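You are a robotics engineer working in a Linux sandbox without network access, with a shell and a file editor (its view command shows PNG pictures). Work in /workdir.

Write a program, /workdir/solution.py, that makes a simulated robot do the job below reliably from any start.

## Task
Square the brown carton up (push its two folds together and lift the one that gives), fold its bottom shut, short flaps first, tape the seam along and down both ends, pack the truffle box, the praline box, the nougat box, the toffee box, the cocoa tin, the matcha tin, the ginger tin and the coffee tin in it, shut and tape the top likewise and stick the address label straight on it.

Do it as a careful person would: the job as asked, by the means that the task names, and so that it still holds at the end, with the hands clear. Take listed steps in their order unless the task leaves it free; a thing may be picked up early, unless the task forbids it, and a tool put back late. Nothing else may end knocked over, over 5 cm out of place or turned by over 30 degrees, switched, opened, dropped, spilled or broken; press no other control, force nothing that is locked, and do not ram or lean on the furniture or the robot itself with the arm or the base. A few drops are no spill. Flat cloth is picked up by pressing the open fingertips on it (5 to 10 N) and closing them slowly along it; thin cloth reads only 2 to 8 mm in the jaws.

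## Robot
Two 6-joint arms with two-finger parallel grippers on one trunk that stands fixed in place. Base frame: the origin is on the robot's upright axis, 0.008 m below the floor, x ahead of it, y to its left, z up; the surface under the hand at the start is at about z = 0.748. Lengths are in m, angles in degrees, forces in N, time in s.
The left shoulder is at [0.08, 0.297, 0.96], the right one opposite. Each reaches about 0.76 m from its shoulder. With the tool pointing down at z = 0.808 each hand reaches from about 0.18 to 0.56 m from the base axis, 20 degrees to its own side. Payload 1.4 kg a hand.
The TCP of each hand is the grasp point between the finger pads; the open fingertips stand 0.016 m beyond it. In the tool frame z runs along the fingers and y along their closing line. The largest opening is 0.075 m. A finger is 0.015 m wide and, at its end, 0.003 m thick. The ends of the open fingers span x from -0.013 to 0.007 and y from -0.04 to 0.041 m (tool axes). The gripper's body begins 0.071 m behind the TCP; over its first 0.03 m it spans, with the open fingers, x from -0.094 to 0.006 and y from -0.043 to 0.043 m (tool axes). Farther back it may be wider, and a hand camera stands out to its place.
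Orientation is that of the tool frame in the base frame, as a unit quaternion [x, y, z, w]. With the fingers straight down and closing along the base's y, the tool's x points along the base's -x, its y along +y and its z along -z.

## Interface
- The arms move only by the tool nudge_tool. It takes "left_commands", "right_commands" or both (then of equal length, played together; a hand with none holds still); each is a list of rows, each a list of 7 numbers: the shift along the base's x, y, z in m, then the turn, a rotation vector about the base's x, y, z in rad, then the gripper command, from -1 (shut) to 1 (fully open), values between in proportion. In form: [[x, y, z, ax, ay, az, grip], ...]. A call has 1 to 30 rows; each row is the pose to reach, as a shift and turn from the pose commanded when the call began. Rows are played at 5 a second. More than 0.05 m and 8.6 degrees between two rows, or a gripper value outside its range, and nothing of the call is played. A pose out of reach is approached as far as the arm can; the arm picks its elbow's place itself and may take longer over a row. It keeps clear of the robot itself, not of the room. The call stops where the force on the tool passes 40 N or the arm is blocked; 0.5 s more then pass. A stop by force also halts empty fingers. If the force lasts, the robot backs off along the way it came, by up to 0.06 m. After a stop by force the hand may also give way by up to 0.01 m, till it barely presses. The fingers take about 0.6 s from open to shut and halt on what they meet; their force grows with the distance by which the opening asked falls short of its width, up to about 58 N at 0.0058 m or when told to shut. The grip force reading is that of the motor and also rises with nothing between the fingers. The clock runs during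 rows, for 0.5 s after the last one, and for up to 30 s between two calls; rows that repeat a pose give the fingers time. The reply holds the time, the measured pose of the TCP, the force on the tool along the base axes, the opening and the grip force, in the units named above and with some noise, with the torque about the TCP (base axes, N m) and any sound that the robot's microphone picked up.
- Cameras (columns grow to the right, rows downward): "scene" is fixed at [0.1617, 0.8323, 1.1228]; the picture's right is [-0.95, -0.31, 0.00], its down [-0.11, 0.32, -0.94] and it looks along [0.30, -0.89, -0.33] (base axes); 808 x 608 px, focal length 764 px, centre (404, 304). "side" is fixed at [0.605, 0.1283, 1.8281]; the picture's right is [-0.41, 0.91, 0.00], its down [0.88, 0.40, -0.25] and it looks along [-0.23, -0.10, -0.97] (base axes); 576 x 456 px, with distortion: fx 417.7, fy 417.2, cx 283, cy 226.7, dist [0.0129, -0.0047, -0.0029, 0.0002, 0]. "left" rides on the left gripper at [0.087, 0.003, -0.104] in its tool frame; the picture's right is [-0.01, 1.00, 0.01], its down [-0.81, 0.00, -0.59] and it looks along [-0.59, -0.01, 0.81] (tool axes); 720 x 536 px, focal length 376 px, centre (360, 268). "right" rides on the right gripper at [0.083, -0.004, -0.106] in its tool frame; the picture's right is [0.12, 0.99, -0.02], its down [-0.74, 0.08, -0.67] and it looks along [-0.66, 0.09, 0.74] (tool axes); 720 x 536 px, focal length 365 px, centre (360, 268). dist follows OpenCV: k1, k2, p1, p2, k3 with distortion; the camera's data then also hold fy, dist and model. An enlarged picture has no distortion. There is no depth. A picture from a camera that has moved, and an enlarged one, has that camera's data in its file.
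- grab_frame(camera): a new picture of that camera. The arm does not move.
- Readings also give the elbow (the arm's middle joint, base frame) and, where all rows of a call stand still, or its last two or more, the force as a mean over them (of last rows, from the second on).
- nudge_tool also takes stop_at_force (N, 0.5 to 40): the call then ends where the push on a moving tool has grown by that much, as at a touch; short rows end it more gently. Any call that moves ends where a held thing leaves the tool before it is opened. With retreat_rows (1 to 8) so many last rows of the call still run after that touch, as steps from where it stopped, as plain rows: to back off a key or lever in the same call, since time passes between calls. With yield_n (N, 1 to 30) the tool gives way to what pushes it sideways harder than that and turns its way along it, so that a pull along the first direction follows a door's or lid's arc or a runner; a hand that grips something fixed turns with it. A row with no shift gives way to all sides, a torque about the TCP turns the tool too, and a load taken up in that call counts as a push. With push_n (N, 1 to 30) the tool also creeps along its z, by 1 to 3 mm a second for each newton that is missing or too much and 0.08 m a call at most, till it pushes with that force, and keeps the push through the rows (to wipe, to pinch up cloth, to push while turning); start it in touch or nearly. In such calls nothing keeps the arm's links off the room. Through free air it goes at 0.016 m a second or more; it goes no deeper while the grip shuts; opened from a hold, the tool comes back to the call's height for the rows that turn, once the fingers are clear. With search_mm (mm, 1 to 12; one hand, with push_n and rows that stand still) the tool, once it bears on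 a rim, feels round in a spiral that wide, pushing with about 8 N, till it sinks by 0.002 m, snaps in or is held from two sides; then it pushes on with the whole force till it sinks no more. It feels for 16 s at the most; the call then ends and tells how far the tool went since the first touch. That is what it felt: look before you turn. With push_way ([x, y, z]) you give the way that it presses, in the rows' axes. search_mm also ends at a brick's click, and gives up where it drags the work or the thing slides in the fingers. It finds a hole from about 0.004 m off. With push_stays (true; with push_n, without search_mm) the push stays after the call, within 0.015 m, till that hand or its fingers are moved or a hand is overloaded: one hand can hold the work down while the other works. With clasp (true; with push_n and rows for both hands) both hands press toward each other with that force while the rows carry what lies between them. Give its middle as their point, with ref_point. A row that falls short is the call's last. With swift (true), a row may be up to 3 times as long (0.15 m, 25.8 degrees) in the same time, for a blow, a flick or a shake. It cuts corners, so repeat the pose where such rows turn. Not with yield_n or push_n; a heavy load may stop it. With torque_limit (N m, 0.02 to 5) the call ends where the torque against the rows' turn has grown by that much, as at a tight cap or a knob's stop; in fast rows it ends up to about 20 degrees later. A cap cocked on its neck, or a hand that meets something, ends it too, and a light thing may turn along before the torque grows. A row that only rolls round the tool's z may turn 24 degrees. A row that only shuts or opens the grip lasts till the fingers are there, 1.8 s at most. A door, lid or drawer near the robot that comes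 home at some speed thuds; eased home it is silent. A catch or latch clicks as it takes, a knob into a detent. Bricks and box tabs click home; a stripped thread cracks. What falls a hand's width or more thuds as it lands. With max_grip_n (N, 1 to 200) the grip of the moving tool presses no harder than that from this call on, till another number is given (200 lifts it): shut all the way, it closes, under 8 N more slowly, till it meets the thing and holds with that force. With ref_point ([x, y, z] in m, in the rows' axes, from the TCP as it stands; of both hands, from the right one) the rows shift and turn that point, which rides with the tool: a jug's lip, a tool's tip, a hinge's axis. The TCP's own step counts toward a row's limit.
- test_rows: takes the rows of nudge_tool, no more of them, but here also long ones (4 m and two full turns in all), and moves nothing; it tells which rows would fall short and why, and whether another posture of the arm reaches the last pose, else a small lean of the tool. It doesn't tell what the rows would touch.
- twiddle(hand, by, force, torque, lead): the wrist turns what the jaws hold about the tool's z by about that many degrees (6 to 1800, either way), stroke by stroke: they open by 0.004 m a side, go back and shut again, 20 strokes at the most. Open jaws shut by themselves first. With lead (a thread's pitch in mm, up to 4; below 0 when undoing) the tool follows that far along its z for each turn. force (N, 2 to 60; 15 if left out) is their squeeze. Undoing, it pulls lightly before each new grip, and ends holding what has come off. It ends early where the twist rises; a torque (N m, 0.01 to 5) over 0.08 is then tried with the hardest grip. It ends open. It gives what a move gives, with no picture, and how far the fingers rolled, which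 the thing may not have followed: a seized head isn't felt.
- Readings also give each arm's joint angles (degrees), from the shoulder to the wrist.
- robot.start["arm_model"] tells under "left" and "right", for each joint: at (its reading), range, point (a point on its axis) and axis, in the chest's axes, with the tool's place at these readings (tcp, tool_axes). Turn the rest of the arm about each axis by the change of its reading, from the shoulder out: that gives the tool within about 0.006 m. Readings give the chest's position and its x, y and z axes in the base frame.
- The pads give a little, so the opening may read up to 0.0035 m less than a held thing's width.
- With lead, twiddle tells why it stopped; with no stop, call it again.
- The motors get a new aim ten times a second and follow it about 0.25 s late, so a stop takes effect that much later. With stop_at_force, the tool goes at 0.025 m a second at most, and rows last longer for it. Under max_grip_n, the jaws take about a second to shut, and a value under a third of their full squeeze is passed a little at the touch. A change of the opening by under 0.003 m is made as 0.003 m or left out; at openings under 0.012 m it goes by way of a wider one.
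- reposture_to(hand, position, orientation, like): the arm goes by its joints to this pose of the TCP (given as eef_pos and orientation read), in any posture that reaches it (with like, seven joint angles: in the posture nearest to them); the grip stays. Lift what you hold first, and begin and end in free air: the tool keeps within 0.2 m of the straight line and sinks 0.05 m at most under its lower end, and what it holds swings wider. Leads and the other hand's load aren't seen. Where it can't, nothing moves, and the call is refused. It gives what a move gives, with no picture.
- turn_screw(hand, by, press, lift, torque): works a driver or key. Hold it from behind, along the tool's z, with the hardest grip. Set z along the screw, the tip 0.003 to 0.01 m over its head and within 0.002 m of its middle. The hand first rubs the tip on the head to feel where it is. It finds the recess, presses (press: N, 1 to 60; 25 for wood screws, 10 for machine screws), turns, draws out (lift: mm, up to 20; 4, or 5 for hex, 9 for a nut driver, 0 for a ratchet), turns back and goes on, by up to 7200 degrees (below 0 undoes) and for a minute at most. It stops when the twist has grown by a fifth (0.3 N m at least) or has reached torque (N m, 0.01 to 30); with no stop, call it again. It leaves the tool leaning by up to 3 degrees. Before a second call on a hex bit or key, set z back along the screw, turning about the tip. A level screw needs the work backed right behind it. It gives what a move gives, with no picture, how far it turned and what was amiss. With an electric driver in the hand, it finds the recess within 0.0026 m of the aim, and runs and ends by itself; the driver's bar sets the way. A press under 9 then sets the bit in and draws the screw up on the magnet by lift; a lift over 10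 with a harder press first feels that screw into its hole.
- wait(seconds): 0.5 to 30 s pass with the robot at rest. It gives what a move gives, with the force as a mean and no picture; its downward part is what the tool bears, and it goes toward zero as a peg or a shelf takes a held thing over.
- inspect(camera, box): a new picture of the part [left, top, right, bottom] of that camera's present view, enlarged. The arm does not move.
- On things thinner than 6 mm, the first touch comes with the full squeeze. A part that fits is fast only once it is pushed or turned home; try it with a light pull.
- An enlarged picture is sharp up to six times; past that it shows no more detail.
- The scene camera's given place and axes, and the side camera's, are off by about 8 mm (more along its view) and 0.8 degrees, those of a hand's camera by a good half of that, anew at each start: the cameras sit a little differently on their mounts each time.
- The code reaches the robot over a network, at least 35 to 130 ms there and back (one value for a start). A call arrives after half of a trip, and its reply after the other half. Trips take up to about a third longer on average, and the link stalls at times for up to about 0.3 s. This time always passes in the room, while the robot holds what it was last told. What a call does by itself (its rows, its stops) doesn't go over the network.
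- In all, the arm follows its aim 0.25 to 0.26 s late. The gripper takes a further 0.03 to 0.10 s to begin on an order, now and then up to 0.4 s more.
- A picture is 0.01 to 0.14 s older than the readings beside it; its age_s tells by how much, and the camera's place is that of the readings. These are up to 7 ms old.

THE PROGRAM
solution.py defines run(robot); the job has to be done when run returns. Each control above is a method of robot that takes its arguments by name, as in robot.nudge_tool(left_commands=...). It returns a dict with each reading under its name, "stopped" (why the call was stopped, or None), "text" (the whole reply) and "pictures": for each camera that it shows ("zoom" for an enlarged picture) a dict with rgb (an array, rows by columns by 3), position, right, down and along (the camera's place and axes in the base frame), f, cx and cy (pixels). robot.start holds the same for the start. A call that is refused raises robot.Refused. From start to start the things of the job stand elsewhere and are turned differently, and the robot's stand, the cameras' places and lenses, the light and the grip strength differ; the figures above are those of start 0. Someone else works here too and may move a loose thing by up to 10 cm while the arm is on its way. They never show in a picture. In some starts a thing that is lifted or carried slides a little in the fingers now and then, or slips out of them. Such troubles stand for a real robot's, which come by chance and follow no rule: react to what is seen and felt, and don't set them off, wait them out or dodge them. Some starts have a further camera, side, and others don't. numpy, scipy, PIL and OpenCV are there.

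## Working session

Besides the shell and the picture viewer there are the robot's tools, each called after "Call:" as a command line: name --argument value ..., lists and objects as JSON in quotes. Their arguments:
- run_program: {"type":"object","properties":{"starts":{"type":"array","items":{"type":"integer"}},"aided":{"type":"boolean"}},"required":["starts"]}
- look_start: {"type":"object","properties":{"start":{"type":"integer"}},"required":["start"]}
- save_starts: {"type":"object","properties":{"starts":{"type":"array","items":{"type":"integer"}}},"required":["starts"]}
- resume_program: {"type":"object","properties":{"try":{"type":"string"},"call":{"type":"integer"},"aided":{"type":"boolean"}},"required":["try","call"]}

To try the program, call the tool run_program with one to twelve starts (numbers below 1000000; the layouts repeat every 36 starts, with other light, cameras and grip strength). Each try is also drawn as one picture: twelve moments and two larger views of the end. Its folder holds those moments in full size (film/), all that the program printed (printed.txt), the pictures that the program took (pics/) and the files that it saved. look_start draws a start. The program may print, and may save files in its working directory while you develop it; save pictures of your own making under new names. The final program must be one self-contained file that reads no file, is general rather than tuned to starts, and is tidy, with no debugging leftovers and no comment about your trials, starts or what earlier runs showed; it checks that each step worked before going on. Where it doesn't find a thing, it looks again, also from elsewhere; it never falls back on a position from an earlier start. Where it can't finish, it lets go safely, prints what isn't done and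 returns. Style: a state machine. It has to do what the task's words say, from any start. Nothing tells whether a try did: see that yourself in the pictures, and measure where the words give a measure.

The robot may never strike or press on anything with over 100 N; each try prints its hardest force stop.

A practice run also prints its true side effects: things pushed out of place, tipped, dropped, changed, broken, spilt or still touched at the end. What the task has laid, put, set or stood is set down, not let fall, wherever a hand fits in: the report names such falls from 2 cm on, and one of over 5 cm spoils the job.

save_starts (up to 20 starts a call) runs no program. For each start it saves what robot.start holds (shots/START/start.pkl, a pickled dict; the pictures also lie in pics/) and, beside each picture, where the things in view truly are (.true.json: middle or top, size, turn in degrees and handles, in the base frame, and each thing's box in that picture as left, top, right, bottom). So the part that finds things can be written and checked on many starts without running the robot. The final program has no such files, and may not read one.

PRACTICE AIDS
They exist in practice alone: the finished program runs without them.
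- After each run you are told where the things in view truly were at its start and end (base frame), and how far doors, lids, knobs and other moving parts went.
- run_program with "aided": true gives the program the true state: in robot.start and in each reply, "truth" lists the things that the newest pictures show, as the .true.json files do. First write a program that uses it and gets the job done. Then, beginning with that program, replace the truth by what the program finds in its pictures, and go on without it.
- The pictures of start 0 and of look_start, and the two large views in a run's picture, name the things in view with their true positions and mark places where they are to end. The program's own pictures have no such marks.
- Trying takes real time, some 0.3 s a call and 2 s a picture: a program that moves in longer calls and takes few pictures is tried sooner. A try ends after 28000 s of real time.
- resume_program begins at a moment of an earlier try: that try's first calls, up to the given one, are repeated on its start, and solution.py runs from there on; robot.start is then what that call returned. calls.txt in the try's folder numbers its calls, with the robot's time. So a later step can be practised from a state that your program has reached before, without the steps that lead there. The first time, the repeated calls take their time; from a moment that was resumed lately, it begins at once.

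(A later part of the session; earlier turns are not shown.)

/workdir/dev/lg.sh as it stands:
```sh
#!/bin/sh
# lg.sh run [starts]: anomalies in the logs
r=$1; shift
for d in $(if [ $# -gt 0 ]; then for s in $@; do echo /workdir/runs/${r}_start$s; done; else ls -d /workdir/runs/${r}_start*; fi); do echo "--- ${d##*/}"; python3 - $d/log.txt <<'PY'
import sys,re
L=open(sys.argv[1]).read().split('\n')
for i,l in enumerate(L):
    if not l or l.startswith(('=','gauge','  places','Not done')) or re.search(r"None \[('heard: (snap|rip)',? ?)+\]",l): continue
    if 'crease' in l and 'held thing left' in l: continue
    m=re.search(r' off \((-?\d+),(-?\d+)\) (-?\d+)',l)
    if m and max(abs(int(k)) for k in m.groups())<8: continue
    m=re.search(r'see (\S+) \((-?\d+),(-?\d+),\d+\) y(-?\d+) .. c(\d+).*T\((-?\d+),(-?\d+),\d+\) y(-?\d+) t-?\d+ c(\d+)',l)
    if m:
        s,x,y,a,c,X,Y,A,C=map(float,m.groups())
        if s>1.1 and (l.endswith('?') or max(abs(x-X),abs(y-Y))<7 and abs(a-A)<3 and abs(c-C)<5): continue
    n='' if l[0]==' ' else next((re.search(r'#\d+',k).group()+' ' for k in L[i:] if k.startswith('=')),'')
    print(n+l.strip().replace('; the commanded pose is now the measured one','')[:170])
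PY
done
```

Call:
run_program --starts '[38,39,40,46,47,50,51,36,41,45]' --aided true

```text
start 38: the program ran to its end; ended at 1764 s after 1029 calls; force stops 0; side effects: none; picture: runs/093_start38/film.png
truly, at the start (base frame, m): brown carton middle [0.457, 0.132, 0.733], turned -83.0 degrees; truffle box middle [0.674, 0.479, 0.749], turned -23.0 degrees; brown carton inside top [0.413, 0.126, 0.814], turned -83.0 degrees; praline box middle [0.463, 0.288, 0.749], turned -113.0 degrees; nougat box middle [0.532, 0.505, 0.749], turned -26.0 degrees; toffee box middle [0.516, 0.361, 0.749], turned 90.0 degrees; cocoa tin middle [0.671, 0.202, 0.749], turned 92.0 degrees; matcha tin middle [0.431, 0.429, 0.749], turned -12.0 degrees; ginger tin middle [0.613, 0.378, 0.749], turned 166.0 degrees; coffee tin middle [0.773, 0.273, 0.749], turned 63.0 degrees; address label middle [0.428, -0.443, 0.806], turned -114.0 degrees; brown carton back bottom flap middle [0.387, -0.038, 0.742], turned to 0.0 degrees (shut 90.0, open 0.0); brown carton front bottom flap middle [0.367, 0.12, 0.733], turned to 0.0 degrees (shut 90.0, open 0.0); brown carton left bottom flap middle [0.366, 0.156, 0.739], turned to 0.0 degrees (shut 90.0, open 0.0); brown carton back wall middle [0.478, -0.026, 0.742], turned to 178.0 degrees (shut 90.0, open 0.0); brown carton left wall middle [0.453, 0.167, 0.739], turned to 2.0 degrees (shut 90.0, open 0.0)
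truly, at the end (base frame, m): brown carton middle [0.358, 0.069, 0.784], turned 60.0 degrees; truffle box middle [0.493, 0.028, 0.755], turned -30.0 degrees; brown carton inside top [0.429, 0.029, 0.739], turned 60.0 degrees; praline box middle [0.404, 0.08, 0.756], turned -121.0 degrees; nougat box middle [0.371, 0.042, 0.755], turned -121.0 degrees; toffee box middle [0.468, -0.016, 0.755], turned -31.0 degrees; cocoa tin middle [0.467, 0.013, 0.792], turned -44.0 degrees; matcha tin middle [0.419, 0.012, 0.755], turned -128.0 degrees; ginger tin middle [0.451, 0.05, 0.756], turned -157.0 degrees; coffee tin middle [0.754, 0.268, 0.754], turned 77.0 degrees; address label middle [0.428, -0.443, 0.806], turned -114.0 degrees; brown carton right top flap middle [0.488, 0.132, 0.871], turned to 0.9 degrees (shut 90.0, open 0.0); brown carton left top flap middle [0.372, -0.071, 0.871], turned to -0.8 degrees (shut 90.0, open 0.0); brown carton right wall middle [0.489, 0.132, 0.783], turned to 87.6 degrees (shut 90.0, open 0.0); brown carton left wall middle [0.372, -0.07, 0.783], turned to 87.6 degrees (shut 90.0, open 0.0); brown carton front top flap middle [0.359, 0.069, 0.875], turned to 0.9 degrees (shut 90.0, open 0.0)
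truly, parts that move: brown carton back bottom flap turns from 90 (shut) to 0 (open) degrees: 0 at the start, -16.4 to 90.3 on the way, 90.1 at the end; brown carton front bottom flap turns from 90 (shut) to 0 (open) degrees: 0 at the start, -1.4 to 90.3 on the way, 89.9 at the end; brown carton left bottom flap turns from 90 (shut) to 0 (open) degrees: 0 at the start, -0.3 to 160.5 on the way, 89.8 at the end; brown carton back wall turns from 90 (shut) to 0 (open) degrees: 178 at the start, 85.4 to 178 on the way, 92.4 at the end; brown carton left wall turns from 90 (shut) to 0 (open) degrees: 2 at the start, 2 to 135 on the way, 87.6 at the end; brown carton back top flap turns from 90 (shut) to 0 (open) degrees: 0 at the start, -8.4 to 1.4 on the way, 1.2 at the end; brown carton right bottom flap turns from 90 (shut) to 0 (open) degrees: -0 at the start, -0.1 to 155.3 on the way, 89.8 at the end; brown carton right wall turns from 90 (shut) to 0 (open) degrees: 2 at the start, 2 to 128.7 on the way, 87.6 at the end
done 3 {('gather', 3, 0): 4, ('pack', 3, 7): 5} 1029

start 39: the program ran to its end; ended at 1557 s after 990 calls; force stops 0; side effects: none; picture: runs/093_start39/film.png
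truly, at the start (base frame, m): brown carton middle [0.409, 0.085, 0.734], turned -81.0 degrees; truffle box middle [0.626, 0.345, 0.75], turned 70.0 degrees; brown carton inside top [0.365, 0.078, 0.816], turned -81.0 degrees; praline box middle [0.269, 0.316, 0.75], turned 162.0 degrees; nougat box middle [0.471, 0.382, 0.75], turned 169.0 degrees; toffee box middle [0.553, 0.255, 0.75], turned 14.0 degrees; cocoa tin middle [0.37, 0.435, 0.751], turned -123.0 degrees; matcha tin middle [0.364, 0.245, 0.751], turned -71.0 degrees; ginger tin middle [0.467, 0.528, 0.751], turned 21.0 degrees; coffee tin middle [0.461, 0.279, 0.751], turned 153.0 degrees; address label middle [0.402, -0.404, 0.808], turned -118.0 degrees; brown carton front bottom flap middle [0.319, 0.07, 0.734], turned to 0.0 degrees (shut 90.0, open 0.0); brown carton left bottom flap middle [0.317, 0.106, 0.741], turned to 0.0 degrees (shut 90.0, open 0.0); brown carton back bottom flap middle [0.344, -0.087, 0.744], turned to 0.0 degrees (shut 90.0, open 0.0); brown carton right bottom flap middle [0.354, -0.121, 0.737], turned to -0.0 degrees (shut 90.0, open 0.0); brown carton left wall middle [0.403, 0.12, 0.741], turned to 2.0 degrees (shut 90.0, open 0.0)
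truly, at the end (base frame, m): brown carton middle [0.309, -0.099, 0.785], turned 86.0 degrees; truffle box middle [0.445, -0.13, 0.757], turned -92.0 degrees; brown carton inside top [0.391, -0.104, 0.74], turned 86.0 degrees; praline box middle [0.449, -0.08, 0.756], turned 178.0 degrees; nougat box middle [0.336, -0.073, 0.757], turned 177.0 degrees; toffee box middle [0.333, -0.124, 0.756], turned -3.0 degrees; cocoa tin middle [0.387, -0.125, 0.757], turned 146.0 degrees; matcha tin middle [0.43, -0.102, 0.793], turned 170.0 degrees; ginger tin middle [0.347, -0.105, 0.793], turned -33.0 degrees; coffee tin middle [0.389, -0.075, 0.757], turned -138.0 degrees; address label middle [0.348, -0.092, 0.837], turned -3.0 degrees; label feeder middle [0.431, -0.42, 0.77], turned -118.0 degrees; brown carton left wall middle [0.384, -0.218, 0.785], turned to 87.6 degrees (shut 90.0, open 0.0); brown carton left top flap middle [0.385, -0.177, 0.829], turned to 94.3 degrees (shut 90.0, open 0.0); brown carton front top flap middle [0.35, -0.102, 0.835], turned to 90.3 degrees (shut 90.0, open 0.0); brown carton left bottom flap middle [0.385, -0.177, 0.738], turned to 89.7 degrees (shut 90.0, open 0.0)
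truly, parts that move: brown carton front bottom flap turns from 90 (shut) to 0 (open) degrees: 0 at the start, 0 to 90.3 on the way, 90 at the end; brown carton left bottom flap turns from 90 (shut) to 0 (open) degrees: 0 at the start, 0 to 155.3 on the way, 89.7 at the end; brown carton back bottom flap turns from 90 (shut) to 0 (open) degrees: 0 at the start, -19.1 to 90.2 on the way, 90 at the end; brown carton right bottom flap turns from 90 (shut) to 0 (open) degrees: -0 at the start, -0 to 155.5 on the way, 89.7 at the end; brown carton left wall turns from 90 (shut) to 0 (open) degrees: 2 at the start, 2 to 135 on the way, 87.6 at the end; brown carton back wall turns from 90 (shut) to 0 (open) degrees: 178 at the start, 91.1 to 178 on the way, 92.4 at the end; brown carton left top flap turns from 90 (shut) to 0 (open) degrees: 0 at the start, -2.3 to 166.1 on the way, 94.3 at the end; brown carton front top flap turns from 90 (shut) to 0 (open) degrees: 0 at the start, -0.8 to 90.4 on the way, 90.3 at the end
done 7 {('pack', 3, 3): 1, ('pack', 3, 5): 1, ('return_gun', 7, 8): 1} 990

start 40: the program ran to its end; ended at 668 s after 394 calls; force stops 0; side effects: none; picture: runs/093_start40/film.png
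truly, at the start (base frame, m): brown carton middle [0.301, 0.094, 0.746], turned -84.0 degrees; truffle box middle [0.481, 0.352, 0.762], turned -178.0 degrees; brown carton inside top [0.256, 0.089, 0.828], turned -84.0 degrees; praline box middle [0.505, 0.199, 0.762], turned -62.0 degrees; nougat box middle [0.338, 0.275, 0.762], turned -19.0 degrees; toffee box middle [0.587, 0.025, 0.762], turned 1.0 degrees; cocoa tin middle [0.219, 0.486, 0.763], turned -165.0 degrees; matcha tin middle [0.244, 0.326, 0.763], turned 145.0 degrees; ginger tin middle [0.319, 0.452, 0.763], turned -37.0 degrees; coffee tin middle [0.584, 0.222, 0.763], turned 26.0 degrees; address label middle [0.561, -0.49, 0.819], turned -95.0 degrees; brown carton back wall middle [0.318, -0.065, 0.756], turned to 178.0 degrees (shut 90.0, open 0.0); brown carton back bottom flap middle [0.227, -0.075, 0.756], turned to 0.0 degrees (shut 90.0, open 0.0); brown carton front bottom flap middle [0.21, 0.084, 0.746], turned to 0.0 degrees (shut 90.0, open 0.0); brown carton left wall middle [0.297, 0.129, 0.753], turned to 2.0 degrees (shut 90.0, open 0.0); brown carton left bottom flap middle [0.21, 0.12, 0.753], turned to 0.0 degrees (shut 90.0, open 0.0)
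truly, at the end (base frame, m): brown carton middle [0.279, -0.102, 0.876], turned -141.0 degrees; truffle box middle [0.48, 0.355, 0.762], turned 178.0 degrees; brown carton inside top [0.331, -0.166, 0.92], turned -141.0 degrees; praline box middle [0.377, 0.513, 0.762], turned -56.0 degrees; nougat box middle [0.405, 0.425, 0.762], turned -70.0 degrees; toffee box middle [0.474, 0.466, 0.762], turned 22.0 degrees; cocoa tin middle [0.219, 0.486, 0.763], turned -165.0 degrees; matcha tin middle [0.244, 0.326, 0.763], turned 145.0 degrees; ginger tin middle [0.319, 0.452, 0.763], turned -37.0 degrees; coffee tin middle [0.287, 0.509, 0.763], turned 99.0 degrees; address label middle [0.561, -0.49, 0.819], turned -95.0 degrees; brown carton back bottom flap middle [0.378, -0.235, 0.967], turned to -3.3 degrees (shut 90.0, open 0.0); brown carton right bottom flap middle [0.27, -0.217, 0.922], turned to 91.1 degrees (shut 90.0, open 0.0); brown carton right wall middle [0.237, -0.241, 0.876], turned to 87.6 degrees (shut 90.0, open 0.0); brown carton back wall middle [0.377, -0.233, 0.876], turned to 92.4 degrees (shut 90.0, open 0.0); brown carton back top flap middle [0.376, -0.233, 0.785], turned to 1.0 degrees (shut 90.0, open 0.0)
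truly, parts that move: brown carton back wall turns from 90 (shut) to 0 (open) degrees: 178 at the start, 86.2 to 178 on the way, 92.4 at the end; brown carton back bottom flap turns from 90 (shut) to 0 (open) degrees: 0 at the start, -16.8 to 0 on the way, -3.3 at the end; brown carton front bottom flap turns from 90 (shut) to 0 (open) degrees: 0 at the start, -1.5 to 2.8 on the way, 1.1 at the end; brown carton left wall turns from 90 (shut) to 0 (open) degrees: 2 at the start, 2 to 135 on the way, 87.6 at the end; brown carton left bottom flap turns from 90 (shut) to 0 (open) degrees: 0 at the start, -0.3 to 53.9 on the way, 36.7 at the end; brown carton back top flap turns from 90 (shut) to 0 (open) degrees: 0 at the start, 0 to 1 on the way, 1 at the end; brown carton left top flap turns from 90 (shut) to 0 (open) degrees: 0 at the start, -0.9 to 0 on the way, -0.8 at the end; brown carton front top flap turns from 90 (shut) to 0 (open) degrees: 0 at the start, 0 to 0 on the way, 0 at the end
done 1 {('fold', 1, 0): 6, ('take_stock', 1, 0): 1} 394

start 46: the program ran to its end; ended at 1533 s after 940 calls; force stops 0; side effects: none; picture: runs/093_start46/film.png
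truly, at the start (base frame, m): brown carton middle [0.46, 0.055, 0.749], turned -106.0 degrees; truffle box middle [0.579, 0.232, 0.765], turned -113.0 degrees; brown carton inside top [0.417, 0.067, 0.831], turned -106.0 degrees; praline box middle [0.667, 0.122, 0.765], turned 25.0 degrees; nougat box middle [0.604, 0.381, 0.765], turned 164.0 degrees; toffee box middle [0.453, 0.398, 0.765], turned -33.0 degrees; cocoa tin middle [0.467, 0.235, 0.766], turned 67.0 degrees; matcha tin middle [0.664, 0.214, 0.766], turned 126.0 degrees; ginger tin middle [0.639, -0.02, 0.766], turned 118.0 degrees; coffee tin middle [0.536, 0.469, 0.766], turned -29.0 degrees; address label middle [0.586, -0.502, 0.822], turned -94.0 degrees; brown carton back bottom flap middle [0.328, -0.073, 0.759], turned to 0.0 degrees (shut 90.0, open 0.0); brown carton front bottom flap middle [0.373, 0.081, 0.749], turned to 0.0 degrees (shut 90.0, open 0.0); brown carton back wall middle [0.415, -0.099, 0.759], turned to 178.0 degrees (shut 90.0, open 0.0); brown carton left bottom flap middle [0.386, 0.113, 0.756], turned to 0.0 degrees (shut 90.0, open 0.0); brown carton left wall middle [0.47, 0.089, 0.756], turned to 2.0 degrees (shut 90.0, open 0.0)
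truly, at the end (base frame, m): brown carton middle [0.443, -0.185, 0.8], turned 135.0 degrees; truffle box middle [0.47, -0.177, 0.771], turned -46.0 degrees; brown carton inside top [0.502, -0.128, 0.755], turned 135.0 degrees; praline box middle [0.553, -0.103, 0.771], turned -45.0 degrees; nougat box middle [0.518, -0.065, 0.771], turned -134.0 degrees; toffee box middle [0.436, -0.142, 0.772], turned 44.0 degrees; cocoa tin middle [0.516, -0.139, 0.771], turned 20.0 degrees; matcha tin middle [0.529, -0.092, 0.807], turned -5.0 degrees; ginger tin middle [0.478, -0.107, 0.772], turned -107.0 degrees; coffee tin middle [0.469, -0.154, 0.808], turned -38.0 degrees; address label middle [0.466, -0.155, 0.852], turned 46.0 degrees; red tape gun middle [0.437, -0.309, 0.776], turned -38.0 degrees; brown carton front top flap middle [0.472, -0.157, 0.85], turned to 90.2 degrees (shut 90.0, open 0.0); brown carton left top flap middle [0.552, -0.181, 0.843], turned to 94.8 degrees (shut 90.0, open 0.0); label feeder middle [0.619, -0.504, 0.785], turned -94.0 degrees; brown carton front bottom flap middle [0.472, -0.157, 0.749], turned to 90.0 degrees (shut 90.0, open 0.0)
truly, parts that move: brown carton back bottom flap turns from 90 (shut) to 0 (open) degrees: 0 at the start, -17.4 to 90.3 on the way, 89.9 at the end; brown carton front bottom flap turns from 90 (shut) to 0 (open) degrees: 0 at the start, -0.2 to 90.3 on the way, 90 at the end; brown carton back wall turns from 90 (shut) to 0 (open) degrees: 178 at the start, 49.8 to 178 on the way, 92.4 at the end; brown carton left bottom flap turns from 90 (shut) to 0 (open) degrees: 0 at the start, -0.5 to 159.6 on the way, 89.7 at the end; brown carton left wall turns from 90 (shut) to 0 (open) degrees: 2 at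 the start, 2 to 135 on the way, 87.6 at the end; brown carton back top flap turns from 90 (shut) to 0 (open) degrees: 0 at the start, -13.9 to 90.3 on the way, 90.2 at the end; brown carton right wall turns from 90 (shut) to 0 (open) degrees: 2 at the start, 2 to 130.2 on the way, 87.6 at the end; brown carton right top flap turns from 90 (shut) to 0 (open) degrees: -0 at the start, -0 to 133.1 on the way, 89.9 at the end
done 7 {} 940

start 47: the program ran to its end; ended at 1864 s after 1149 calls; force stops 1, the hardest at 40 N; side effects: none; picture: runs/093_start47/film.png
truly, at the start (base frame, m): brown carton middle [0.445, 0.038, 0.742], turned -58.0 degrees; truffle box middle [0.548, 0.347, 0.759], turned -94.0 degrees; brown carton inside top [0.407, 0.015, 0.824], turned -58.0 degrees; praline box middle [0.689, 0.426, 0.759], turned -59.0 degrees; nougat box middle [0.347, 0.268, 0.759], turned 143.0 degrees; toffee box middle [0.678, 0.21, 0.759], turned 73.0 degrees; cocoa tin middle [0.502, 0.237, 0.759], turned -22.0 degrees; matcha tin middle [0.703, 0.059, 0.759], turned 21.0 degrees; ginger tin middle [0.473, 0.487, 0.759], turned 123.0 degrees; coffee tin middle [0.608, 0.159, 0.759], turned 38.0 degrees; address label middle [0.676, -0.488, 0.816], turned -64.0 degrees; brown carton left bottom flap middle [0.352, 0.022, 0.749], turned to 0.0 degrees (shut 90.0, open 0.0); brown carton front bottom flap middle [0.367, -0.01, 0.742], turned to 0.0 degrees (shut 90.0, open 0.0); brown carton left wall middle [0.426, 0.068, 0.749], turned to 2.0 degrees (shut 90.0, open 0.0); brown carton back bottom flap middle [0.451, -0.146, 0.752], turned to 0.0 degrees (shut 90.0, open 0.0); brown carton left top flap middle [0.501,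 0.114, 0.749], turned to 0.0 degrees (shut 90.0, open 0.0)
truly, at the end (base frame, m): brown carton middle [0.555, -0.072, 0.793], turned -53.0 degrees; truffle box middle [0.459, -0.176, 0.764], turned 127.0 degrees; brown carton inside top [0.489, -0.121, 0.749], turned -53.0 degrees; praline box middle [0.551, -0.11, 0.765], turned -142.0 degrees; nougat box middle [0.522, -0.07, 0.764], turned -143.0 degrees; toffee box middle [0.43, -0.136, 0.765], turned 127.0 degrees; cocoa tin middle [0.462, -0.151, 0.801], turned -24.0 degrees; matcha tin middle [0.477, -0.101, 0.765], turned 147.0 degrees; ginger tin middle [0.524, -0.096, 0.801], turned -67.0 degrees; coffee tin middle [0.506, -0.141, 0.765], turned -13.0 degrees; address label middle [0.676, -0.488, 0.816], turned -64.0 degrees; brown carton back top flap middle [0.441, -0.164, 0.881], turned to 25.3 degrees (shut 90.0, open 0.0); brown carton back wall middle [0.427, -0.175, 0.793], turned to 92.4 degrees (shut 90.0, open 0.0); brown carton right top flap middle [0.535, -0.186, 0.836], turned to 94.9 degrees (shut 90.0, open 0.0); brown carton right wall middle [0.561, -0.217, 0.793], turned to 87.6 degrees (shut 90.0, open 0.0); brown carton back bottom flap middle [0.46, -0.151, 0.743], turned to 89.9 degrees (shut 90.0, open 0.0)
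truly, parts that move: brown carton left bottom flap turns from 90 (shut) to 0 (open) degrees: 0 at the start, 0 to 153.6 on the way, 89.7 at the end; brown carton front bottom flap turns from 90 (shut) to 0 (open) degrees: 0 at the start, 0 to 90.3 on the way, 90.1 at the end; brown carton left wall turns from 90 (shut) to 0 (open) degrees: 2 at the start, 2 to 130.2 on the way, 87.6 at the end; brown carton back bottom flap turns from 90 (shut) to 0 (open) degrees: 0 at the start, -12.4 to 90.3 on the way, 89.9 at the end; brown carton left top flap turns from 90 (shut) to 0 (open) degrees: 0 at the start, -0.1 to 163 on the way, 94.4 at the end; brown carton right bottom flap turns from 90 (shut) to 0 (open) degrees: -0 at the start, -0 to 161.4 on the way, 89.7 at the end; brown carton back wall turns from 90 (shut) to 0 (open) degrees: 178 at the start, 85.7 to 178 on the way, 92.4 at the end; brown carton right wall turns from 90 (shut) to 0 (open) degrees: 2 at the start, 2 to 135 on the way, 87.6 at the end
done 4 {('square', 0, 0): 1, ('fold', 4, 8): 6} 1149

start 50: the program ran to its end; ended at 1831 s after 1149 calls; force stops 0; side effects: order carton left top is still touched; order gun is still touched; order carton is still touched; order carton front top is still touched; picture: runs/093_start50/film.png
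truly, at the start (base frame, m): brown carton middle [0.361, -0.04, 0.734], turned -95.0 degrees; truffle box middle [0.33, 0.18, 0.75], turned -170.0 degrees; brown carton inside top [0.317, -0.037, 0.816], turned -95.0 degrees; praline box middle [0.499, 0.298, 0.75], turned 22.0 degrees; nougat box middle [0.629, 0.147, 0.75], turned 110.0 degrees; toffee box middle [0.556, 0.201, 0.75], turned 126.0 degrees; cocoa tin middle [0.455, 0.203, 0.751], turned 30.0 degrees; matcha tin middle [0.408, 0.385, 0.751], turned -54.0 degrees; ginger tin middle [0.581, -0.011, 0.751], turned -101.0 degrees; coffee tin middle [0.458, 0.125, 0.751], turned 52.0 degrees; address label middle [0.329, -0.555, 0.807], turned -100.0 degrees; brown carton left wall middle [0.364, -0.005, 0.741], turned to 2.0 degrees (shut 90.0, open 0.0); brown carton front bottom flap middle [0.27, -0.033, 0.734], turned to 0.0 degrees (shut 90.0, open 0.0); brown carton left bottom flap middle [0.277, 0.002, 0.741], turned to 0.0 degrees (shut 90.0, open 0.0); brown carton back wall middle [0.348, -0.2, 0.744], turned to 178.0 degrees (shut 90.0, open 0.0); brown carton back bottom flap middle [0.257, -0.192, 0.744], turned to 0.0 degrees (shut 90.0, open 0.0)
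truly, at the end (base frame, m): brown carton middle [0.557, -0.052, 0.785], turned -48.0 degrees; truffle box middle [0.517, -0.049, 0.757], turned -45.0 degrees; praline box middle [0.55, -0.089, 0.756], turned -46.0 degrees; nougat box middle [0.471, -0.164, 0.756], turned 42.0 degrees; matcha tin middle [0.466, -0.141, 0.793], turned 58.0 degrees; ginger tin middle [0.51, -0.128, 0.757], turned -146.0 degrees; coffee tin middle [0.525, -0.088, 0.793], turned -25.0 degrees; address label middle [0.329, -0.555, 0.807], turned -100.0 degrees; brown carton left top flap middle [0.444, -0.048, 0.811], turned to 120.3 degrees (shut 90.0, open 0.0); red tape gun middle [0.322, 0.018, 0.958], turned -46.0 degrees; brown carton left wall middle [0.42, -0.023, 0.785], turned to 87.6 degrees (shut 90.0, open 0.0); brown carton left bottom flap middle [0.448, -0.052, 0.738], turned to 89.7 degrees (shut 90.0, open 0.0); brown carton front top flap middle [0.582, -0.03, 0.859], turned to -55.3 degrees (shut 90.0, open 0.0); brown carton front bottom flap middle [0.526, -0.08, 0.734], turned to 90.0 degrees (shut 90.0, open 0.0); brown carton back top flap middle [0.46, -0.148, 0.866], turned to 42.1 degrees (shut 90.0, open 0.0); brown carton back bottom flap middle [0.47, -0.139, 0.734], turned to 90.0 degrees (shut 90.0, open 0.0)
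truly, parts that move: brown carton left wall turns from 90 (shut) to 0 (open) degrees: 2 at the start, 2 to 125.3 on the way, 87.6 at the end; brown carton front bottom flap turns from 90 (shut) to 0 (open) degrees: 0 at the start, -0.3 to 90.3 on the way, 90 at the end; brown carton left bottom flap turns from 90 (shut) to 0 (open) degrees: 0 at the start, -0.1 to 155.3 on the way, 89.7 at the end; brown carton back wall turns from 90 (shut) to 0 (open) degrees: 178 at the start, 45.7 to 178 on the way, 92.4 at the end; brown carton back bottom flap turns from 90 (shut) to 0 (open) degrees: 0 at the start, -18.6 to 90.4 on the way, 90 at the end; brown carton right bottom flap turns from 90 (shut) to 0 (open) degrees: -0 at the start, -0.4 to 159.5 on the way, 89.7 at the end; brown carton right wall turns from 90 (shut) to 0 (open) degrees: 2 at the start, 2 to 134.3 on the way, 87.6 at the end; brown carton back top flap turns from 90 (shut) to 0 (open) degrees: 0 at the start, -1.5 to 90.3 on the way, 42.1 at the end
done 5 {('pack', 3, 7): 4, ('tape', 5, 8): 5} 1149

start 51: the program ran to its end; ended at 1831 s after 1094 calls; force stops 0; side effects: none; picture: runs/093_start51/film.png
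truly, at the start (base frame, m): brown carton middle [0.489, 0.029, 0.735], turned -80.0 degrees; truffle box middle [0.711, 0.058, 0.752], turned 112.0 degrees; brown carton inside top [0.445, 0.021, 0.817], turned -80.0 degrees; praline box middle [0.6, 0.382, 0.752], turned 154.0 degrees; nougat box middle [0.51, 0.219, 0.752], turned -12.0 degrees; toffee box middle [0.386, 0.269, 0.752], turned -41.0 degrees; cocoa tin middle [0.695, 0.206, 0.752], turned -115.0 degrees; matcha tin middle [0.776, 0.2, 0.752], turned 170.0 degrees; ginger tin middle [0.42, 0.415, 0.752], turned -55.0 degrees; coffee tin middle [0.481, 0.341, 0.752], turned 147.0 degrees; address label middle [0.571, -0.49, 0.809], turned -83.0 degrees; brown carton front bottom flap middle [0.399, 0.013, 0.735], turned to 0.0 degrees (shut 90.0, open 0.0); brown carton left bottom flap middle [0.397, 0.048, 0.742], turned to 0.0 degrees (shut 90.0, open 0.0); brown carton back bottom flap middle [0.428, -0.144, 0.745], turned to 0.0 degrees (shut 90.0, open 0.0); brown carton right bottom flap middle [0.438, -0.178, 0.738], turned to -0.0 degrees (shut 90.0, open 0.0); brown carton left wall middle [0.483, 0.064, 0.742], turned to 2.0 degrees (shut 90.0, open 0.0)
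truly, at the end (base frame, m): brown carton middle [0.521, 0.006, 0.786], turned -120.0 degrees; truffle box middle [0.48, 0.0, 0.763], turned -121.0 degrees; brown carton inside top [0.45, 0.046, 0.741], turned -120.0 degrees; praline box middle [0.387, 0.051, 0.758], turned -30.0 degrees; nougat box middle [0.412, 0.094, 0.758], turned -30.0 degrees; toffee box middle [0.511, 0.04, 0.758], turned -31.0 degrees; cocoa tin middle [0.46, 0.068, 0.758], turned -59.0 degrees; matcha tin middle [0.719, 0.208, 0.757], turned -103.0 degrees; ginger tin middle [0.433, 0.022, 0.758], turned -177.0 degrees; coffee tin middle [0.483, 0.024, 0.802], turned -61.0 degrees; address label middle [0.571, -0.49, 0.809], turned -83.0 degrees; brown carton back top flap middle [0.377, 0.081, 0.877], turned to 1.2 degrees (shut 90.0, open 0.0); brown carton back wall middle [0.376, 0.081, 0.786], turned to 92.4 degrees (shut 90.0, open 0.0); brown carton right top flap middle [0.39, -0.058, 0.874], turned to 0.1 degrees (shut 90.0, open 0.0); brown carton left top flap middle [0.507, 0.145, 0.874], turned to -0.6 degrees (shut 90.0, open 0.0); brown carton back bottom flap middle [0.411, 0.061, 0.735], turned to 90.0 degrees (shut 90.0, open 0.0)
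truly, parts that move: brown carton front bottom flap turns from 90 (shut) to 0 (open) degrees: 0 at the start, -1.1 to 90.3 on the way, 90.1 at the end; brown carton left bottom flap turns from 90 (shut) to 0 (open) degrees: 0 at the start, 0 to 155.2 on the way, 89.8 at the end; brown carton back bottom flap turns from 90 (shut) to 0 (open) degrees: 0 at the start, -17.7 to 90.1 on the way, 90 at the end; brown carton right bottom flap turns from 90 (shut) to 0 (open) degrees: -0 at the start, -0.6 to 163.2 on the way, 89.8 at the end; brown carton left wall turns from 90 (shut) to 0 (open) degrees: 2 at the start, 2 to 127.1 on the way, 87.6 at the end; brown carton back wall turns from 90 (shut) to 0 (open) degrees: 178 at the start, 85.2 to 178 on the way, 92.4 at the end; brown carton right wall turns from 90 (shut) to 0 (open) degrees: 2 at the start, 2 to 135 on the way, 87.6 at the end; brown carton left top flap turns from 90 (shut) to 0 (open) degrees: 0 at the start, -0.7 to 0 on the way, -0.6 at the end
done 3 {('gather', 3, 0): 4, ('pack', 3, 7): 5} 1094

start 36: the program ran to its end; ended at 2031 s after 1184 calls; force stops 0; side effects: none; picture: runs/093_start36/film.png
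truly, at the start (base frame, m): brown carton middle [0.387, 0.045, 0.749], turned -89.0 degrees; truffle box middle [0.423, 0.256, 0.766], turned -152.0 degrees; brown carton inside top [0.343, 0.044, 0.831], turned -89.0 degrees; praline box middle [0.329, 0.382, 0.766], turned 79.0 degrees; nougat box middle [0.602, 0.26, 0.766], turned 83.0 degrees; toffee box middle [0.51, 0.197, 0.766], turned -107.0 degrees; cocoa tin middle [0.322, 0.272, 0.766], turned 84.0 degrees; matcha tin middle [0.476, 0.336, 0.766], turned -6.0 degrees; ginger tin middle [0.392, 0.38, 0.766], turned 173.0 degrees; coffee tin middle [0.311, 0.206, 0.766], turned 79.0 degrees; address label middle [0.366, -0.559, 0.823], turned -68.0 degrees; brown carton front bottom flap middle [0.296, 0.043, 0.749], turned to 0.0 degrees (shut 90.0, open 0.0); brown carton back bottom flap middle [0.3, -0.117, 0.759], turned to 0.0 degrees (shut 90.0, open 0.0); brown carton left bottom flap middle [0.299, 0.078, 0.756], turned to 0.0 degrees (shut 90.0, open 0.0); brown carton right bottom flap middle [0.305, -0.152, 0.752], turned to -0.0 degrees (shut 90.0, open 0.0); brown carton back wall middle [0.391, -0.115, 0.759], turned to 178.0 degrees (shut 90.0, open 0.0)
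truly, at the end (base frame, m): brown carton middle [0.498, -0.091, 0.8], turned -56.0 degrees; truffle box middle [0.491, -0.125, 0.772], turned 126.0 degrees; brown carton inside top [0.431, -0.137, 0.756], turned -56.0 degrees; praline box middle [0.371, -0.148, 0.772], turned -145.0 degrees; nougat box middle [0.398, -0.19, 0.771], turned -55.0 degrees; toffee box middle [0.463, -0.084, 0.772], turned 36.0 degrees; cocoa tin middle [0.418, -0.117, 0.772], turned 172.0 degrees; matcha tin middle [0.4, -0.169, 0.808], turned 46.0 degrees; ginger tin middle [0.444, -0.158, 0.772], turned 119.0 degrees; coffee tin middle [0.464, -0.117, 0.808], turned -54.0 degrees; address label middle [0.366, -0.559, 0.823], turned -68.0 degrees; red tape gun middle [0.385, -0.365, 0.777], turned -10.0 degrees; label feeder middle [0.396, -0.546, 0.785], turned -68.0 degrees; brown carton back top flap middle [0.366, -0.189, 0.891], turned to -1.1 degrees (shut 90.0, open 0.0); brown carton back wall middle [0.367, -0.188, 0.8], turned to 92.4 degrees (shut 90.0, open 0.0); brown carton right top flap middle [0.474, -0.203, 0.847], turned to 90.1 degrees (shut 90.0, open 0.0)
truly, parts that move: brown carton front bottom flap turns from 90 (shut) to 0 (open) degrees: 0 at the start, -1 to 90.3 on the way, 90.2 at the end; brown carton back bottom flap turns from 90 (shut) to 0 (open) degrees: 0 at the start, -21.4 to 90.3 on the way, 89.9 at the end; brown carton left bottom flap turns from 90 (shut) to 0 (open) degrees: 0 at the start, 0 to 155.1 on the way, 89.7 at the end; brown carton right bottom flap turns from 90 (shut) to 0 (open) degrees: -0 at the start, -0 to 157.6 on the way, 89.7 at the end; brown carton back wall turns from 90 (shut) to 0 (open) degrees: 178 at the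 start, 85.4 to 178 on the way, 92.4 at the end; brown carton right wall turns from 90 (shut) to 0 (open) degrees: 2 at the start, 2 to 135 on the way, 87.6 at the end; brown carton back top flap turns from 90 (shut) to 0 (open) degrees: 0 at the start, -1.1 to 1.2 on the way, -1.1 at the end; brown carton right top flap turns from 90 (shut) to 0 (open) degrees: -0 at the start, -1.3 to 158.7 on the way, 90.1 at the end
done 4 {('pack', 3, 4): 1, ('fold', 4, 8): 6} 1184

start 41: the program ran to its end; ended at 1999 s after 1195 calls; force stops 0; side effects: none; picture: runs/093_start41/film.png
truly, at the start (base frame, m): brown carton middle [0.413, 0.124, 0.743], turned -80.0 degrees; truffle box middle [0.667, 0.134, 0.759], turned -105.0 degrees; brown carton inside top [0.369, 0.117, 0.824], turned -80.0 degrees; praline box middle [0.439, 0.347, 0.759], turned 172.0 degrees; nougat box middle [0.626, 0.333, 0.759], turned -166.0 degrees; toffee box middle [0.535, 0.306, 0.759], turned 132.0 degrees; cocoa tin middle [0.518, 0.44, 0.759], turned -21.0 degrees; matcha tin middle [0.344, 0.298, 0.759], turned -44.0 degrees; ginger tin middle [0.368, 0.441, 0.759], turned -100.0 degrees; coffee tin middle [0.568, 0.549, 0.759], turned -145.0 degrees; address label middle [0.431, -0.444, 0.816], turned -85.0 degrees; brown carton back bottom flap middle [0.35, -0.049, 0.752], turned to 0.0 degrees (shut 90.0, open 0.0); brown carton front bottom flap middle [0.323, 0.109, 0.743], turned to 0.0 degrees (shut 90.0, open 0.0); brown carton right bottom flap middle [0.36, -0.083, 0.746], turned to -0.0 degrees (shut 90.0, open 0.0); brown carton left bottom flap middle [0.321, 0.144, 0.749], turned to 0.0 degrees (shut 90.0, open 0.0); brown carton back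 wall middle [0.44, -0.033, 0.752], turned to 178.0 degrees (shut 90.0, open 0.0)
truly, at the end (base frame, m): brown carton middle [0.43, -0.159, 0.794], turned 126.0 degrees; truffle box middle [0.527, -0.056, 0.765], turned -54.0 degrees; brown carton inside top [0.496, -0.111, 0.749], turned 126.0 degrees; praline box middle [0.437, -0.125, 0.765], turned -143.0 degrees; nougat box middle [0.466, -0.166, 0.765], turned 126.0 degrees; toffee box middle [0.556, -0.097, 0.765], turned 36.0 degrees; cocoa tin middle [0.468, -0.138, 0.801], turned -31.0 degrees; matcha tin middle [0.531, -0.087, 0.801], turned -116.0 degrees; ginger tin middle [0.483, -0.088, 0.765], turned 23.0 degrees; coffee tin middle [0.509, -0.13, 0.766], turned 157.0 degrees; address label middle [0.431, -0.444, 0.816], turned -85.0 degrees; label feeder middle [0.464, -0.441, 0.778], turned -85.0 degrees; brown carton front top flap middle [0.453, -0.143, 0.873], turned to 44.1 degrees (shut 90.0, open 0.0); red tape gun middle [0.546, -0.287, 0.77], turned 1.0 degrees; brown carton left top flap middle [0.538, -0.172, 0.839], turned to 92.4 degrees (shut 90.0, open 0.0); brown carton left wall middle [0.563, -0.204, 0.794], turned to 87.6 degrees (shut 90.0, open 0.0)
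truly, parts that move: brown carton back bottom flap turns from 90 (shut) to 0 (open) degrees: 0 at the start, -18.1 to 90.4 on the way, 90 at the end; brown carton front bottom flap turns from 90 (shut) to 0 (open) degrees: 0 at the start, -2.7 to 90.3 on the way, 90 at the end; brown carton right bottom flap turns from 90 (shut) to 0 (open) degrees: -0 at the start, -0 to 158.6 on the way, 89.7 at the end; brown carton left bottom flap turns from 90 (shut) to 0 (open) degrees: 0 at the start, -0.4 to 158.1 on the way, 89.7 at the end; brown carton back wall turns from 90 (shut) to 0 (open) degrees: 178 at the start, 85.3 to 178 on the way, 92.4 at the end; brown carton right wall turns from 90 (shut) to 0 (open) degrees: 2 at the start, 2 to 129.1 on the way, 87.6 at the end; brown carton right top flap turns from 90 (shut) to 0 (open) degrees: -0 at the start, -0 to 163.4 on the way, 94.8 at the end; brown carton left wall turns from 90 (shut) to 0 (open) degrees: 2 at the start, 2 to 135 on the way, 87.6 at the end
done 4 {('gather', 3, 0): 1, ('pack', 3, 0): 1, ('fold', 4, 8): 6} 1195

start 45: the program ran to its end; ended at 1726 s after 1046 calls; force stops 0; side effects: order gun is still touched; picture: runs/093_start45/film.png
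truly, at the start (base frame, m): brown carton middle [0.42, -0.068, 0.752], turned -89.0 degrees; truffle box middle [0.556, 0.215, 0.768], turned -83.0 degrees; brown carton inside top [0.375, -0.069, 0.833], turned -89.0 degrees; praline box middle [0.283, 0.191, 0.768], turned -64.0 degrees; nougat box middle [0.386, 0.247, 0.768], turned -11.0 degrees; toffee box middle [0.472, 0.273, 0.768], turned -108.0 degrees; cocoa tin middle [0.586, 0.105, 0.768], turned -70.0 degrees; matcha tin middle [0.595, -0.035, 0.768], turned 12.0 degrees; ginger tin middle [0.509, 0.153, 0.768], turned -55.0 degrees; coffee tin middle [0.303, 0.121, 0.768], turned 131.0 degrees; address label middle [0.215, -0.587, 0.825], turned -122.0 degrees; brown carton front bottom flap middle [0.329, -0.071, 0.752], turned to 0.0 degrees (shut 90.0, open 0.0); brown carton left bottom flap middle [0.332, -0.035, 0.758], turned to 0.0 degrees (shut 90.0, open 0.0); brown carton back bottom flap middle [0.333, -0.23, 0.761], turned to 0.0 degrees (shut 90.0, open 0.0); brown carton right bottom flap middle [0.337, -0.265, 0.754], turned to -0.0 degrees (shut 90.0, open 0.0); brown carton left wall middle [0.419, -0.033, 0.758], turned to 2.0 degrees (shut 90.0, open 0.0)
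truly, at the end (base frame, m): brown carton middle [0.562, -0.08, 0.802], turned -46.0 degrees; truffle box middle [0.477, -0.192, 0.773], turned -136.0 degrees; praline box middle [0.527, -0.08, 0.774], turned 134.0 degrees; nougat box middle [0.443, -0.157, 0.774], turned -136.0 degrees; toffee box middle [0.56, -0.116, 0.774], turned -136.0 degrees; cocoa tin middle [0.52, -0.154, 0.774], turned -118.0 degrees; matcha tin middle [0.484, -0.12, 0.774], turned 143.0 degrees; ginger tin middle [0.474, -0.169, 0.81], turned 62.0 degrees; coffee tin middle [0.534, -0.11, 0.81], turned 66.0 degrees; address label middle [0.215, -0.587, 0.825], turned -122.0 degrees; red tape gun middle [0.664, -0.316, 0.925], turned 130.0 degrees; brown carton right top flap middle [0.557, -0.195, 0.844], turned to 96.6 degrees (shut 90.0, open 0.0); brown carton right wall middle [0.586, -0.223, 0.802], turned to 87.6 degrees (shut 90.0, open 0.0); brown carton left top flap middle [0.453, -0.083, 0.845], turned to 96.0 degrees (shut 90.0, open 0.0); carton leaflet middle [0.77, -0.127, 0.882], turned -90.0 degrees; brown carton back top flap middle [0.468, -0.178, 0.882], turned to 43.4 degrees (shut 90.0, open 0.0)
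truly, parts that move: brown carton front bottom flap turns from 90 (shut) to 0 (open) degrees: 0 at the start, -0.2 to 90.3 on the way, 90 at the end; brown carton left bottom flap turns from 90 (shut) to 0 (open) degrees: 0 at the start, 0 to 157.1 on the way, 89.7 at the end; brown carton back bottom flap turns from 90 (shut) to 0 (open) degrees: 0 at the start, -19 to 90.4 on the way, 90 at the end; brown carton right bottom flap turns from 90 (shut) to 0 (open) degrees: -0 at the start, -0.4 to 164.5 on the way, 89.8 at the end; brown carton left wall turns from 90 (shut) to 0 (open) degrees: 2 at the start, 2 to 126 on the way, 87.6 at the end; brown carton back wall turns from 90 (shut) to 0 (open) degrees: 178 at the start, 84 to 178 on the way, 92.4 at the end; brown carton right top flap turns from 90 (shut) to 0 (open) degrees: -0 at the start, -1.5 to 170.1 on the way, 96.6 at the end; brown carton back top flap turns from 90 (shut) to 0 (open) degrees: 0 at the start, -0.7 to 85.6 on the way, 43.4 at the end
done 5 {('tape', 2, 0): 5, ('gather', 3, 0): 1, ('tape', 5, 8): 3} 1046
```

```bash
cd /workdir; dev/lg.sh 093 38 39 40 46 47 | cut -c1-135 | awk '!s[substr($0,index($0," "))]++'
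```

```text
--- 093_start38
#261 slip 1.9
#311 bare 0 facing 0.43
#315 ginger tin off (8,-3) 0
not found coffee tin
#401 gather: the coffee tin is not to be found
#450 coffee tin off (-42,6) 0
!! 650 stow.release None ['the left forearm leant on something, up to 4 N']
#835 pack: the coffee tin is not to be found
#842 see 1.10 (424,33,54) y-120 UP c90 f-3/3/3/1 | T(424,30,53) y-120 t90 c88 f-1/1/1/1?
#988 see 1.10 (424,33,54) y-120 UP c90 f-3/3/3/2 | T(424,30,53) y-120 t90 c88 f-1/1/1/1?
--- 093_start39
#288 slip 3.9
#339 bare 0 facing 0.54
#489 pack: the toffee box has shifted
!! 557 lift.back_off stopped in row 6 (left hand): the held thing left the tool ['stopped in row 6 (left hand): the held thing left the
#563 pack: the matcha tin slipped from the jaws
#794 slip 2.2
!! 965 lift.back_off stopped in row 6 (right hand): the held thing left the tool ['stopped in row 6 (right hand): the held thing left t
#965 return_gun: the tape gun slipped from the jaws
The carton is packed, taped and labelled.
--- 093_start40
#295 CONF 1.04 (489,-151,131) y-42 UP c88 f78/93/-0/-2 | T(471,-137,132) y-41 t90 c88 f37/98/-5/-1?
#295 fold: the carton has shifted
#323 CONF 1.09 (466,-151,131) y-42 UP c88 f78/93/-1/-2 | T(447,-135,132) y-41 t90 c88 f37/97/-5/-1?
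#339 CONF 0.57 (451,-148,130) y-43 UP c84 f78/93/-4/-1 | T(367,-192,161) y42 t113 c90 f-1/91/-5/3?
#350 see 0.98 (317,-193,131) y-8 UP c83 f78/93/-1/1 | T(330,-167,132) y40 t90 c88 f37/91/-3/1?
#350 take_stock: the right hand finds no place to look from
#361 fold: the hands cannot slide the carton
--- 093_start46
#288 slip 3.1
#344 bare 0 facing 0.50
#819 slip 8.3
--- 093_start47
!! 74 square.open_up stopped in row 10 (left hand): the force on the tool passed its limit at 40 N (the readings are from after the sto
#78 square: the folds did not give
#319 slip 3.3
#370 bare 0 facing 0.47
#460 see 1.09 (484,-96,84) y-75 LY c90 f1/2/2/1 | T(496,-81,148) y-75 t180 c88 f0/-0/-0/1?
#476 see 1.09 (423,43,54) y-119 UP c90 f4/-0/1/-2 | T(501,-28,92) y-119 t90 c88 f0/90/-3/90?
#697 see 1.06 (424,48,54) y-118 UP c90 f-1/1/-0/-1 | T(423,48,52) y-119 t90 c88 f-1/-0/-0/-3?
#738 CONF 1.11 (497,-119,54) y-41 UP c90 f70/0/-1/-2 | T(491,-126,52) y-44 t90 c88 f67/-0/-0/-3?
#820 see 1.10 (531,-105,54) y-48 UP c90 f93/93/43/-1 | T(529,-103,52) y-48 t90 c88 f95/95/25/-3
#858 see 1.10 (493,-118,53) y-55 UP c90 f93/93/41/-1 | T(491,-117,52) y-55 t90 c88 f95/94/25/-3
#871 see 1.10 (492,-117,53) y-55 UP c90 f93/93/40/-1 | T(491,-117,52) y-55 t90 c88 f95/94/25/-3
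#1102 fold: there is no headway
```

```bash
cd /workdir; dev/lg.sh 093 50 51 36 41 45 | cut -c1-135 | awk '/^---/{delete s} s[substr($0,index($0," "))]++<2'
```

```text
--- 093_start50
#61 ginger tin off (-4,-14) 0
#98 cocoa tin off (1,-9) 0
#311 slip 4.4
#362 bare 0 facing 0.50
#365 toffee box off (-6,-9) -0
#381 nougat box off (-4,-14) -0
#468 toffee box off (10,-6) -0
#540 nougat box off (8,-4) 0
#591 ginger tin off (9,-5) 0
!! 641 lift.back_off stopped in row 6 (left hand): the held thing left the tool ['stopped in row 6 (left hand): the held thing left the
#641 pack: the matcha tin slipped from the jaws
#652 pack: the matcha tin has shifted
!! 667 lift.back_off stopped in row 6 (left hand): the held thing left the tool ['stopped in row 6 (left hand): the held thing left the
#667 pack: the matcha tin slipped from the jaws
#685 pack: the matcha tin was not where it had been
#695 matcha tin off (8,-5) 0
#863 see 0.99 (455,-162,53) y-36 UP c90 f93/93/43/44 | T(456,-161,53) y-38 t90 c88 f92/92/43/-3
#880 see 1.00 (448,-157,54) y-43 UP c90 f93/93/44/43 | T(449,-153,53) y-43 t90 c88 f92/91/43/-3
#890 slip 6.9
#894 CONF 1.05 (437,-172,54) y-34 UP c90 f93/93/42/43 | T(435,-170,53) y-34 t90 c88 f92/90/43/-3
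#894 tape: the carton has shifted
#916 see 1.03 (437,-173,54) y-34 UP c90 f93/93/44/44 | T(435,-170,53) y-34 t90 c88 f92/90/43/-3
#932 see 1.01 (445,-158,54) y-44 UP c90 f93/93/44/44 | T(445,-154,53) y-44 t90 c88 f92/90/43/-3
#940 slip 6.9
#944 CONF 0.82 (434,-165,54) y-43 UP c90 f93/93/43/44 | T(429,-172,53) y-34 t90 c88 f92/90/43/-3
#944 tape: the carton has shifted
#965 see 1.03 (432,-175,54) y-34 UP c90 f93/93/45/44 | T(429,-172,53) y-34 t90 c88 f92/90/43/-3
#982 see 1.01 (443,-161,54) y-44 UP c90 f93/93/44/43 | T(442,-157,53) y-45 t90 c88 f92/90/43/-3
#994 slip 5.2
#998 CONF 1.09 (429,-180,54) y-35 UP c90 f93/93/43/44 | T(427,-174,53) y-35 t90 c88 f92/90/43/-3
#1019 see 1.04 (430,-177,54) y-35 UP c90 f93/93/44/44 | T(427,-174,53) y-35 t90 c88 f92/90/43/-3
#1035 see 1.03 (440,-165,53) y-45 UP c90 f93/93/44/44 | T(439,-161,53) y-45 t90 c88 f92/90/43/-3
#1046 slip 8.3
#1050 CONF 1.05 (426,-179,54) y-36 UP c90 f93/93/41/43 | T(423,-178,53) y-35 t90 c88 f92/90/43/-3
#1070 see 1.04 (423,-182,54) y-35 UP c90 f93/93/44/44 | T(423,-178,53) y-35 t90 c88 f92/90/43/-3
#1086 see 1.02 (434,-171,53) y-43 UP c90 f93/93/45/44 | T(432,-167,53) y-43 t90 c88 f92/90/43/-3
#1103 see 1.02 (475,-129,53) y-46 UP c90 f93/93/43/43 | T(472,-127,53) y-46 t90 c88 f92/90/43/-3
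#1112 slip 9.4
#1149 tape: the roller left its course
--- 093_start51
#314 slip 3.2
#370 bare 0 facing 0.47
#379 gather: the praline box was not where it had been
not found truffle box
#428 truffle box off (6,-1) 33
#432 truffle box off (6,-6) 36
not found matcha tin
#463 matcha tin off (5,-8) 0
not found matcha tin
#502 gather: the matcha tin is not to be found
#552 matcha tin off (-31,-2) 0
#552 gather: the matcha tin is not to be found
#600 matcha tin off (-31,-2) 0
#655 see 1.10 (452,42,54) y-120 UP c90 f2/-0/3/1 | T(529,-36,92) y-119 t90 c88 f1/90/0/90?
#715 truffle box off (16,1) -4
#891 pack: the matcha tin is not to be found
#941 pack: the matcha tin is not to be found
--- 093_start36
#319 slip 5.4
#370 bare 0 facing 0.50
#537 nougat box off (8,1) -1
#572 pack: the cocoa tin was not where it had been
#1128 fold: there is no headway
#1135 fold: there is no headway
--- 093_start41
#282 slip 0.8
#332 bare 0 facing 0.50
#341 gather: the nougat box was not where it had been
!! 449 lift.back_off stopped in row 6 (left hand): the held thing left the tool ['stopped in row 6 (left hand): the held thing left the
#449 pack: the truffle box slipped from the jaws
#1122 fold: there is no headway
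#1129 fold: there is no headway
--- 093_start45
#283 tape: the tape gun was not where it had been
#305 slip 11.9
#317 tape: the right hand does not reach [ 0.618 -0.254  1.114]
#349 slip 13.8
#362 tape: the right hand does not reach [ 0.618 -0.252  1.108]
#390 slip 15.2
#403 tape: the right hand does not reach [ 0.613 -0.259  1.12 ]
#434 tape: the tape gun was not where it had been
#455 slip 11.5
#507 bare 0 facing 0.40
#516 gather: the cocoa tin was not where it had been
#526 cocoa tin off (11,-6) 0
#675 truffle box off (10,-3) 0
#988 slip 18.9
#988 tape: the tape gun slid in the jaws
#1009 tape gun off (-8,-0) -1
#1015 slip 15.5
#1015 tape: the tape gun slid in the jaws
#1046 slip 15.0
```

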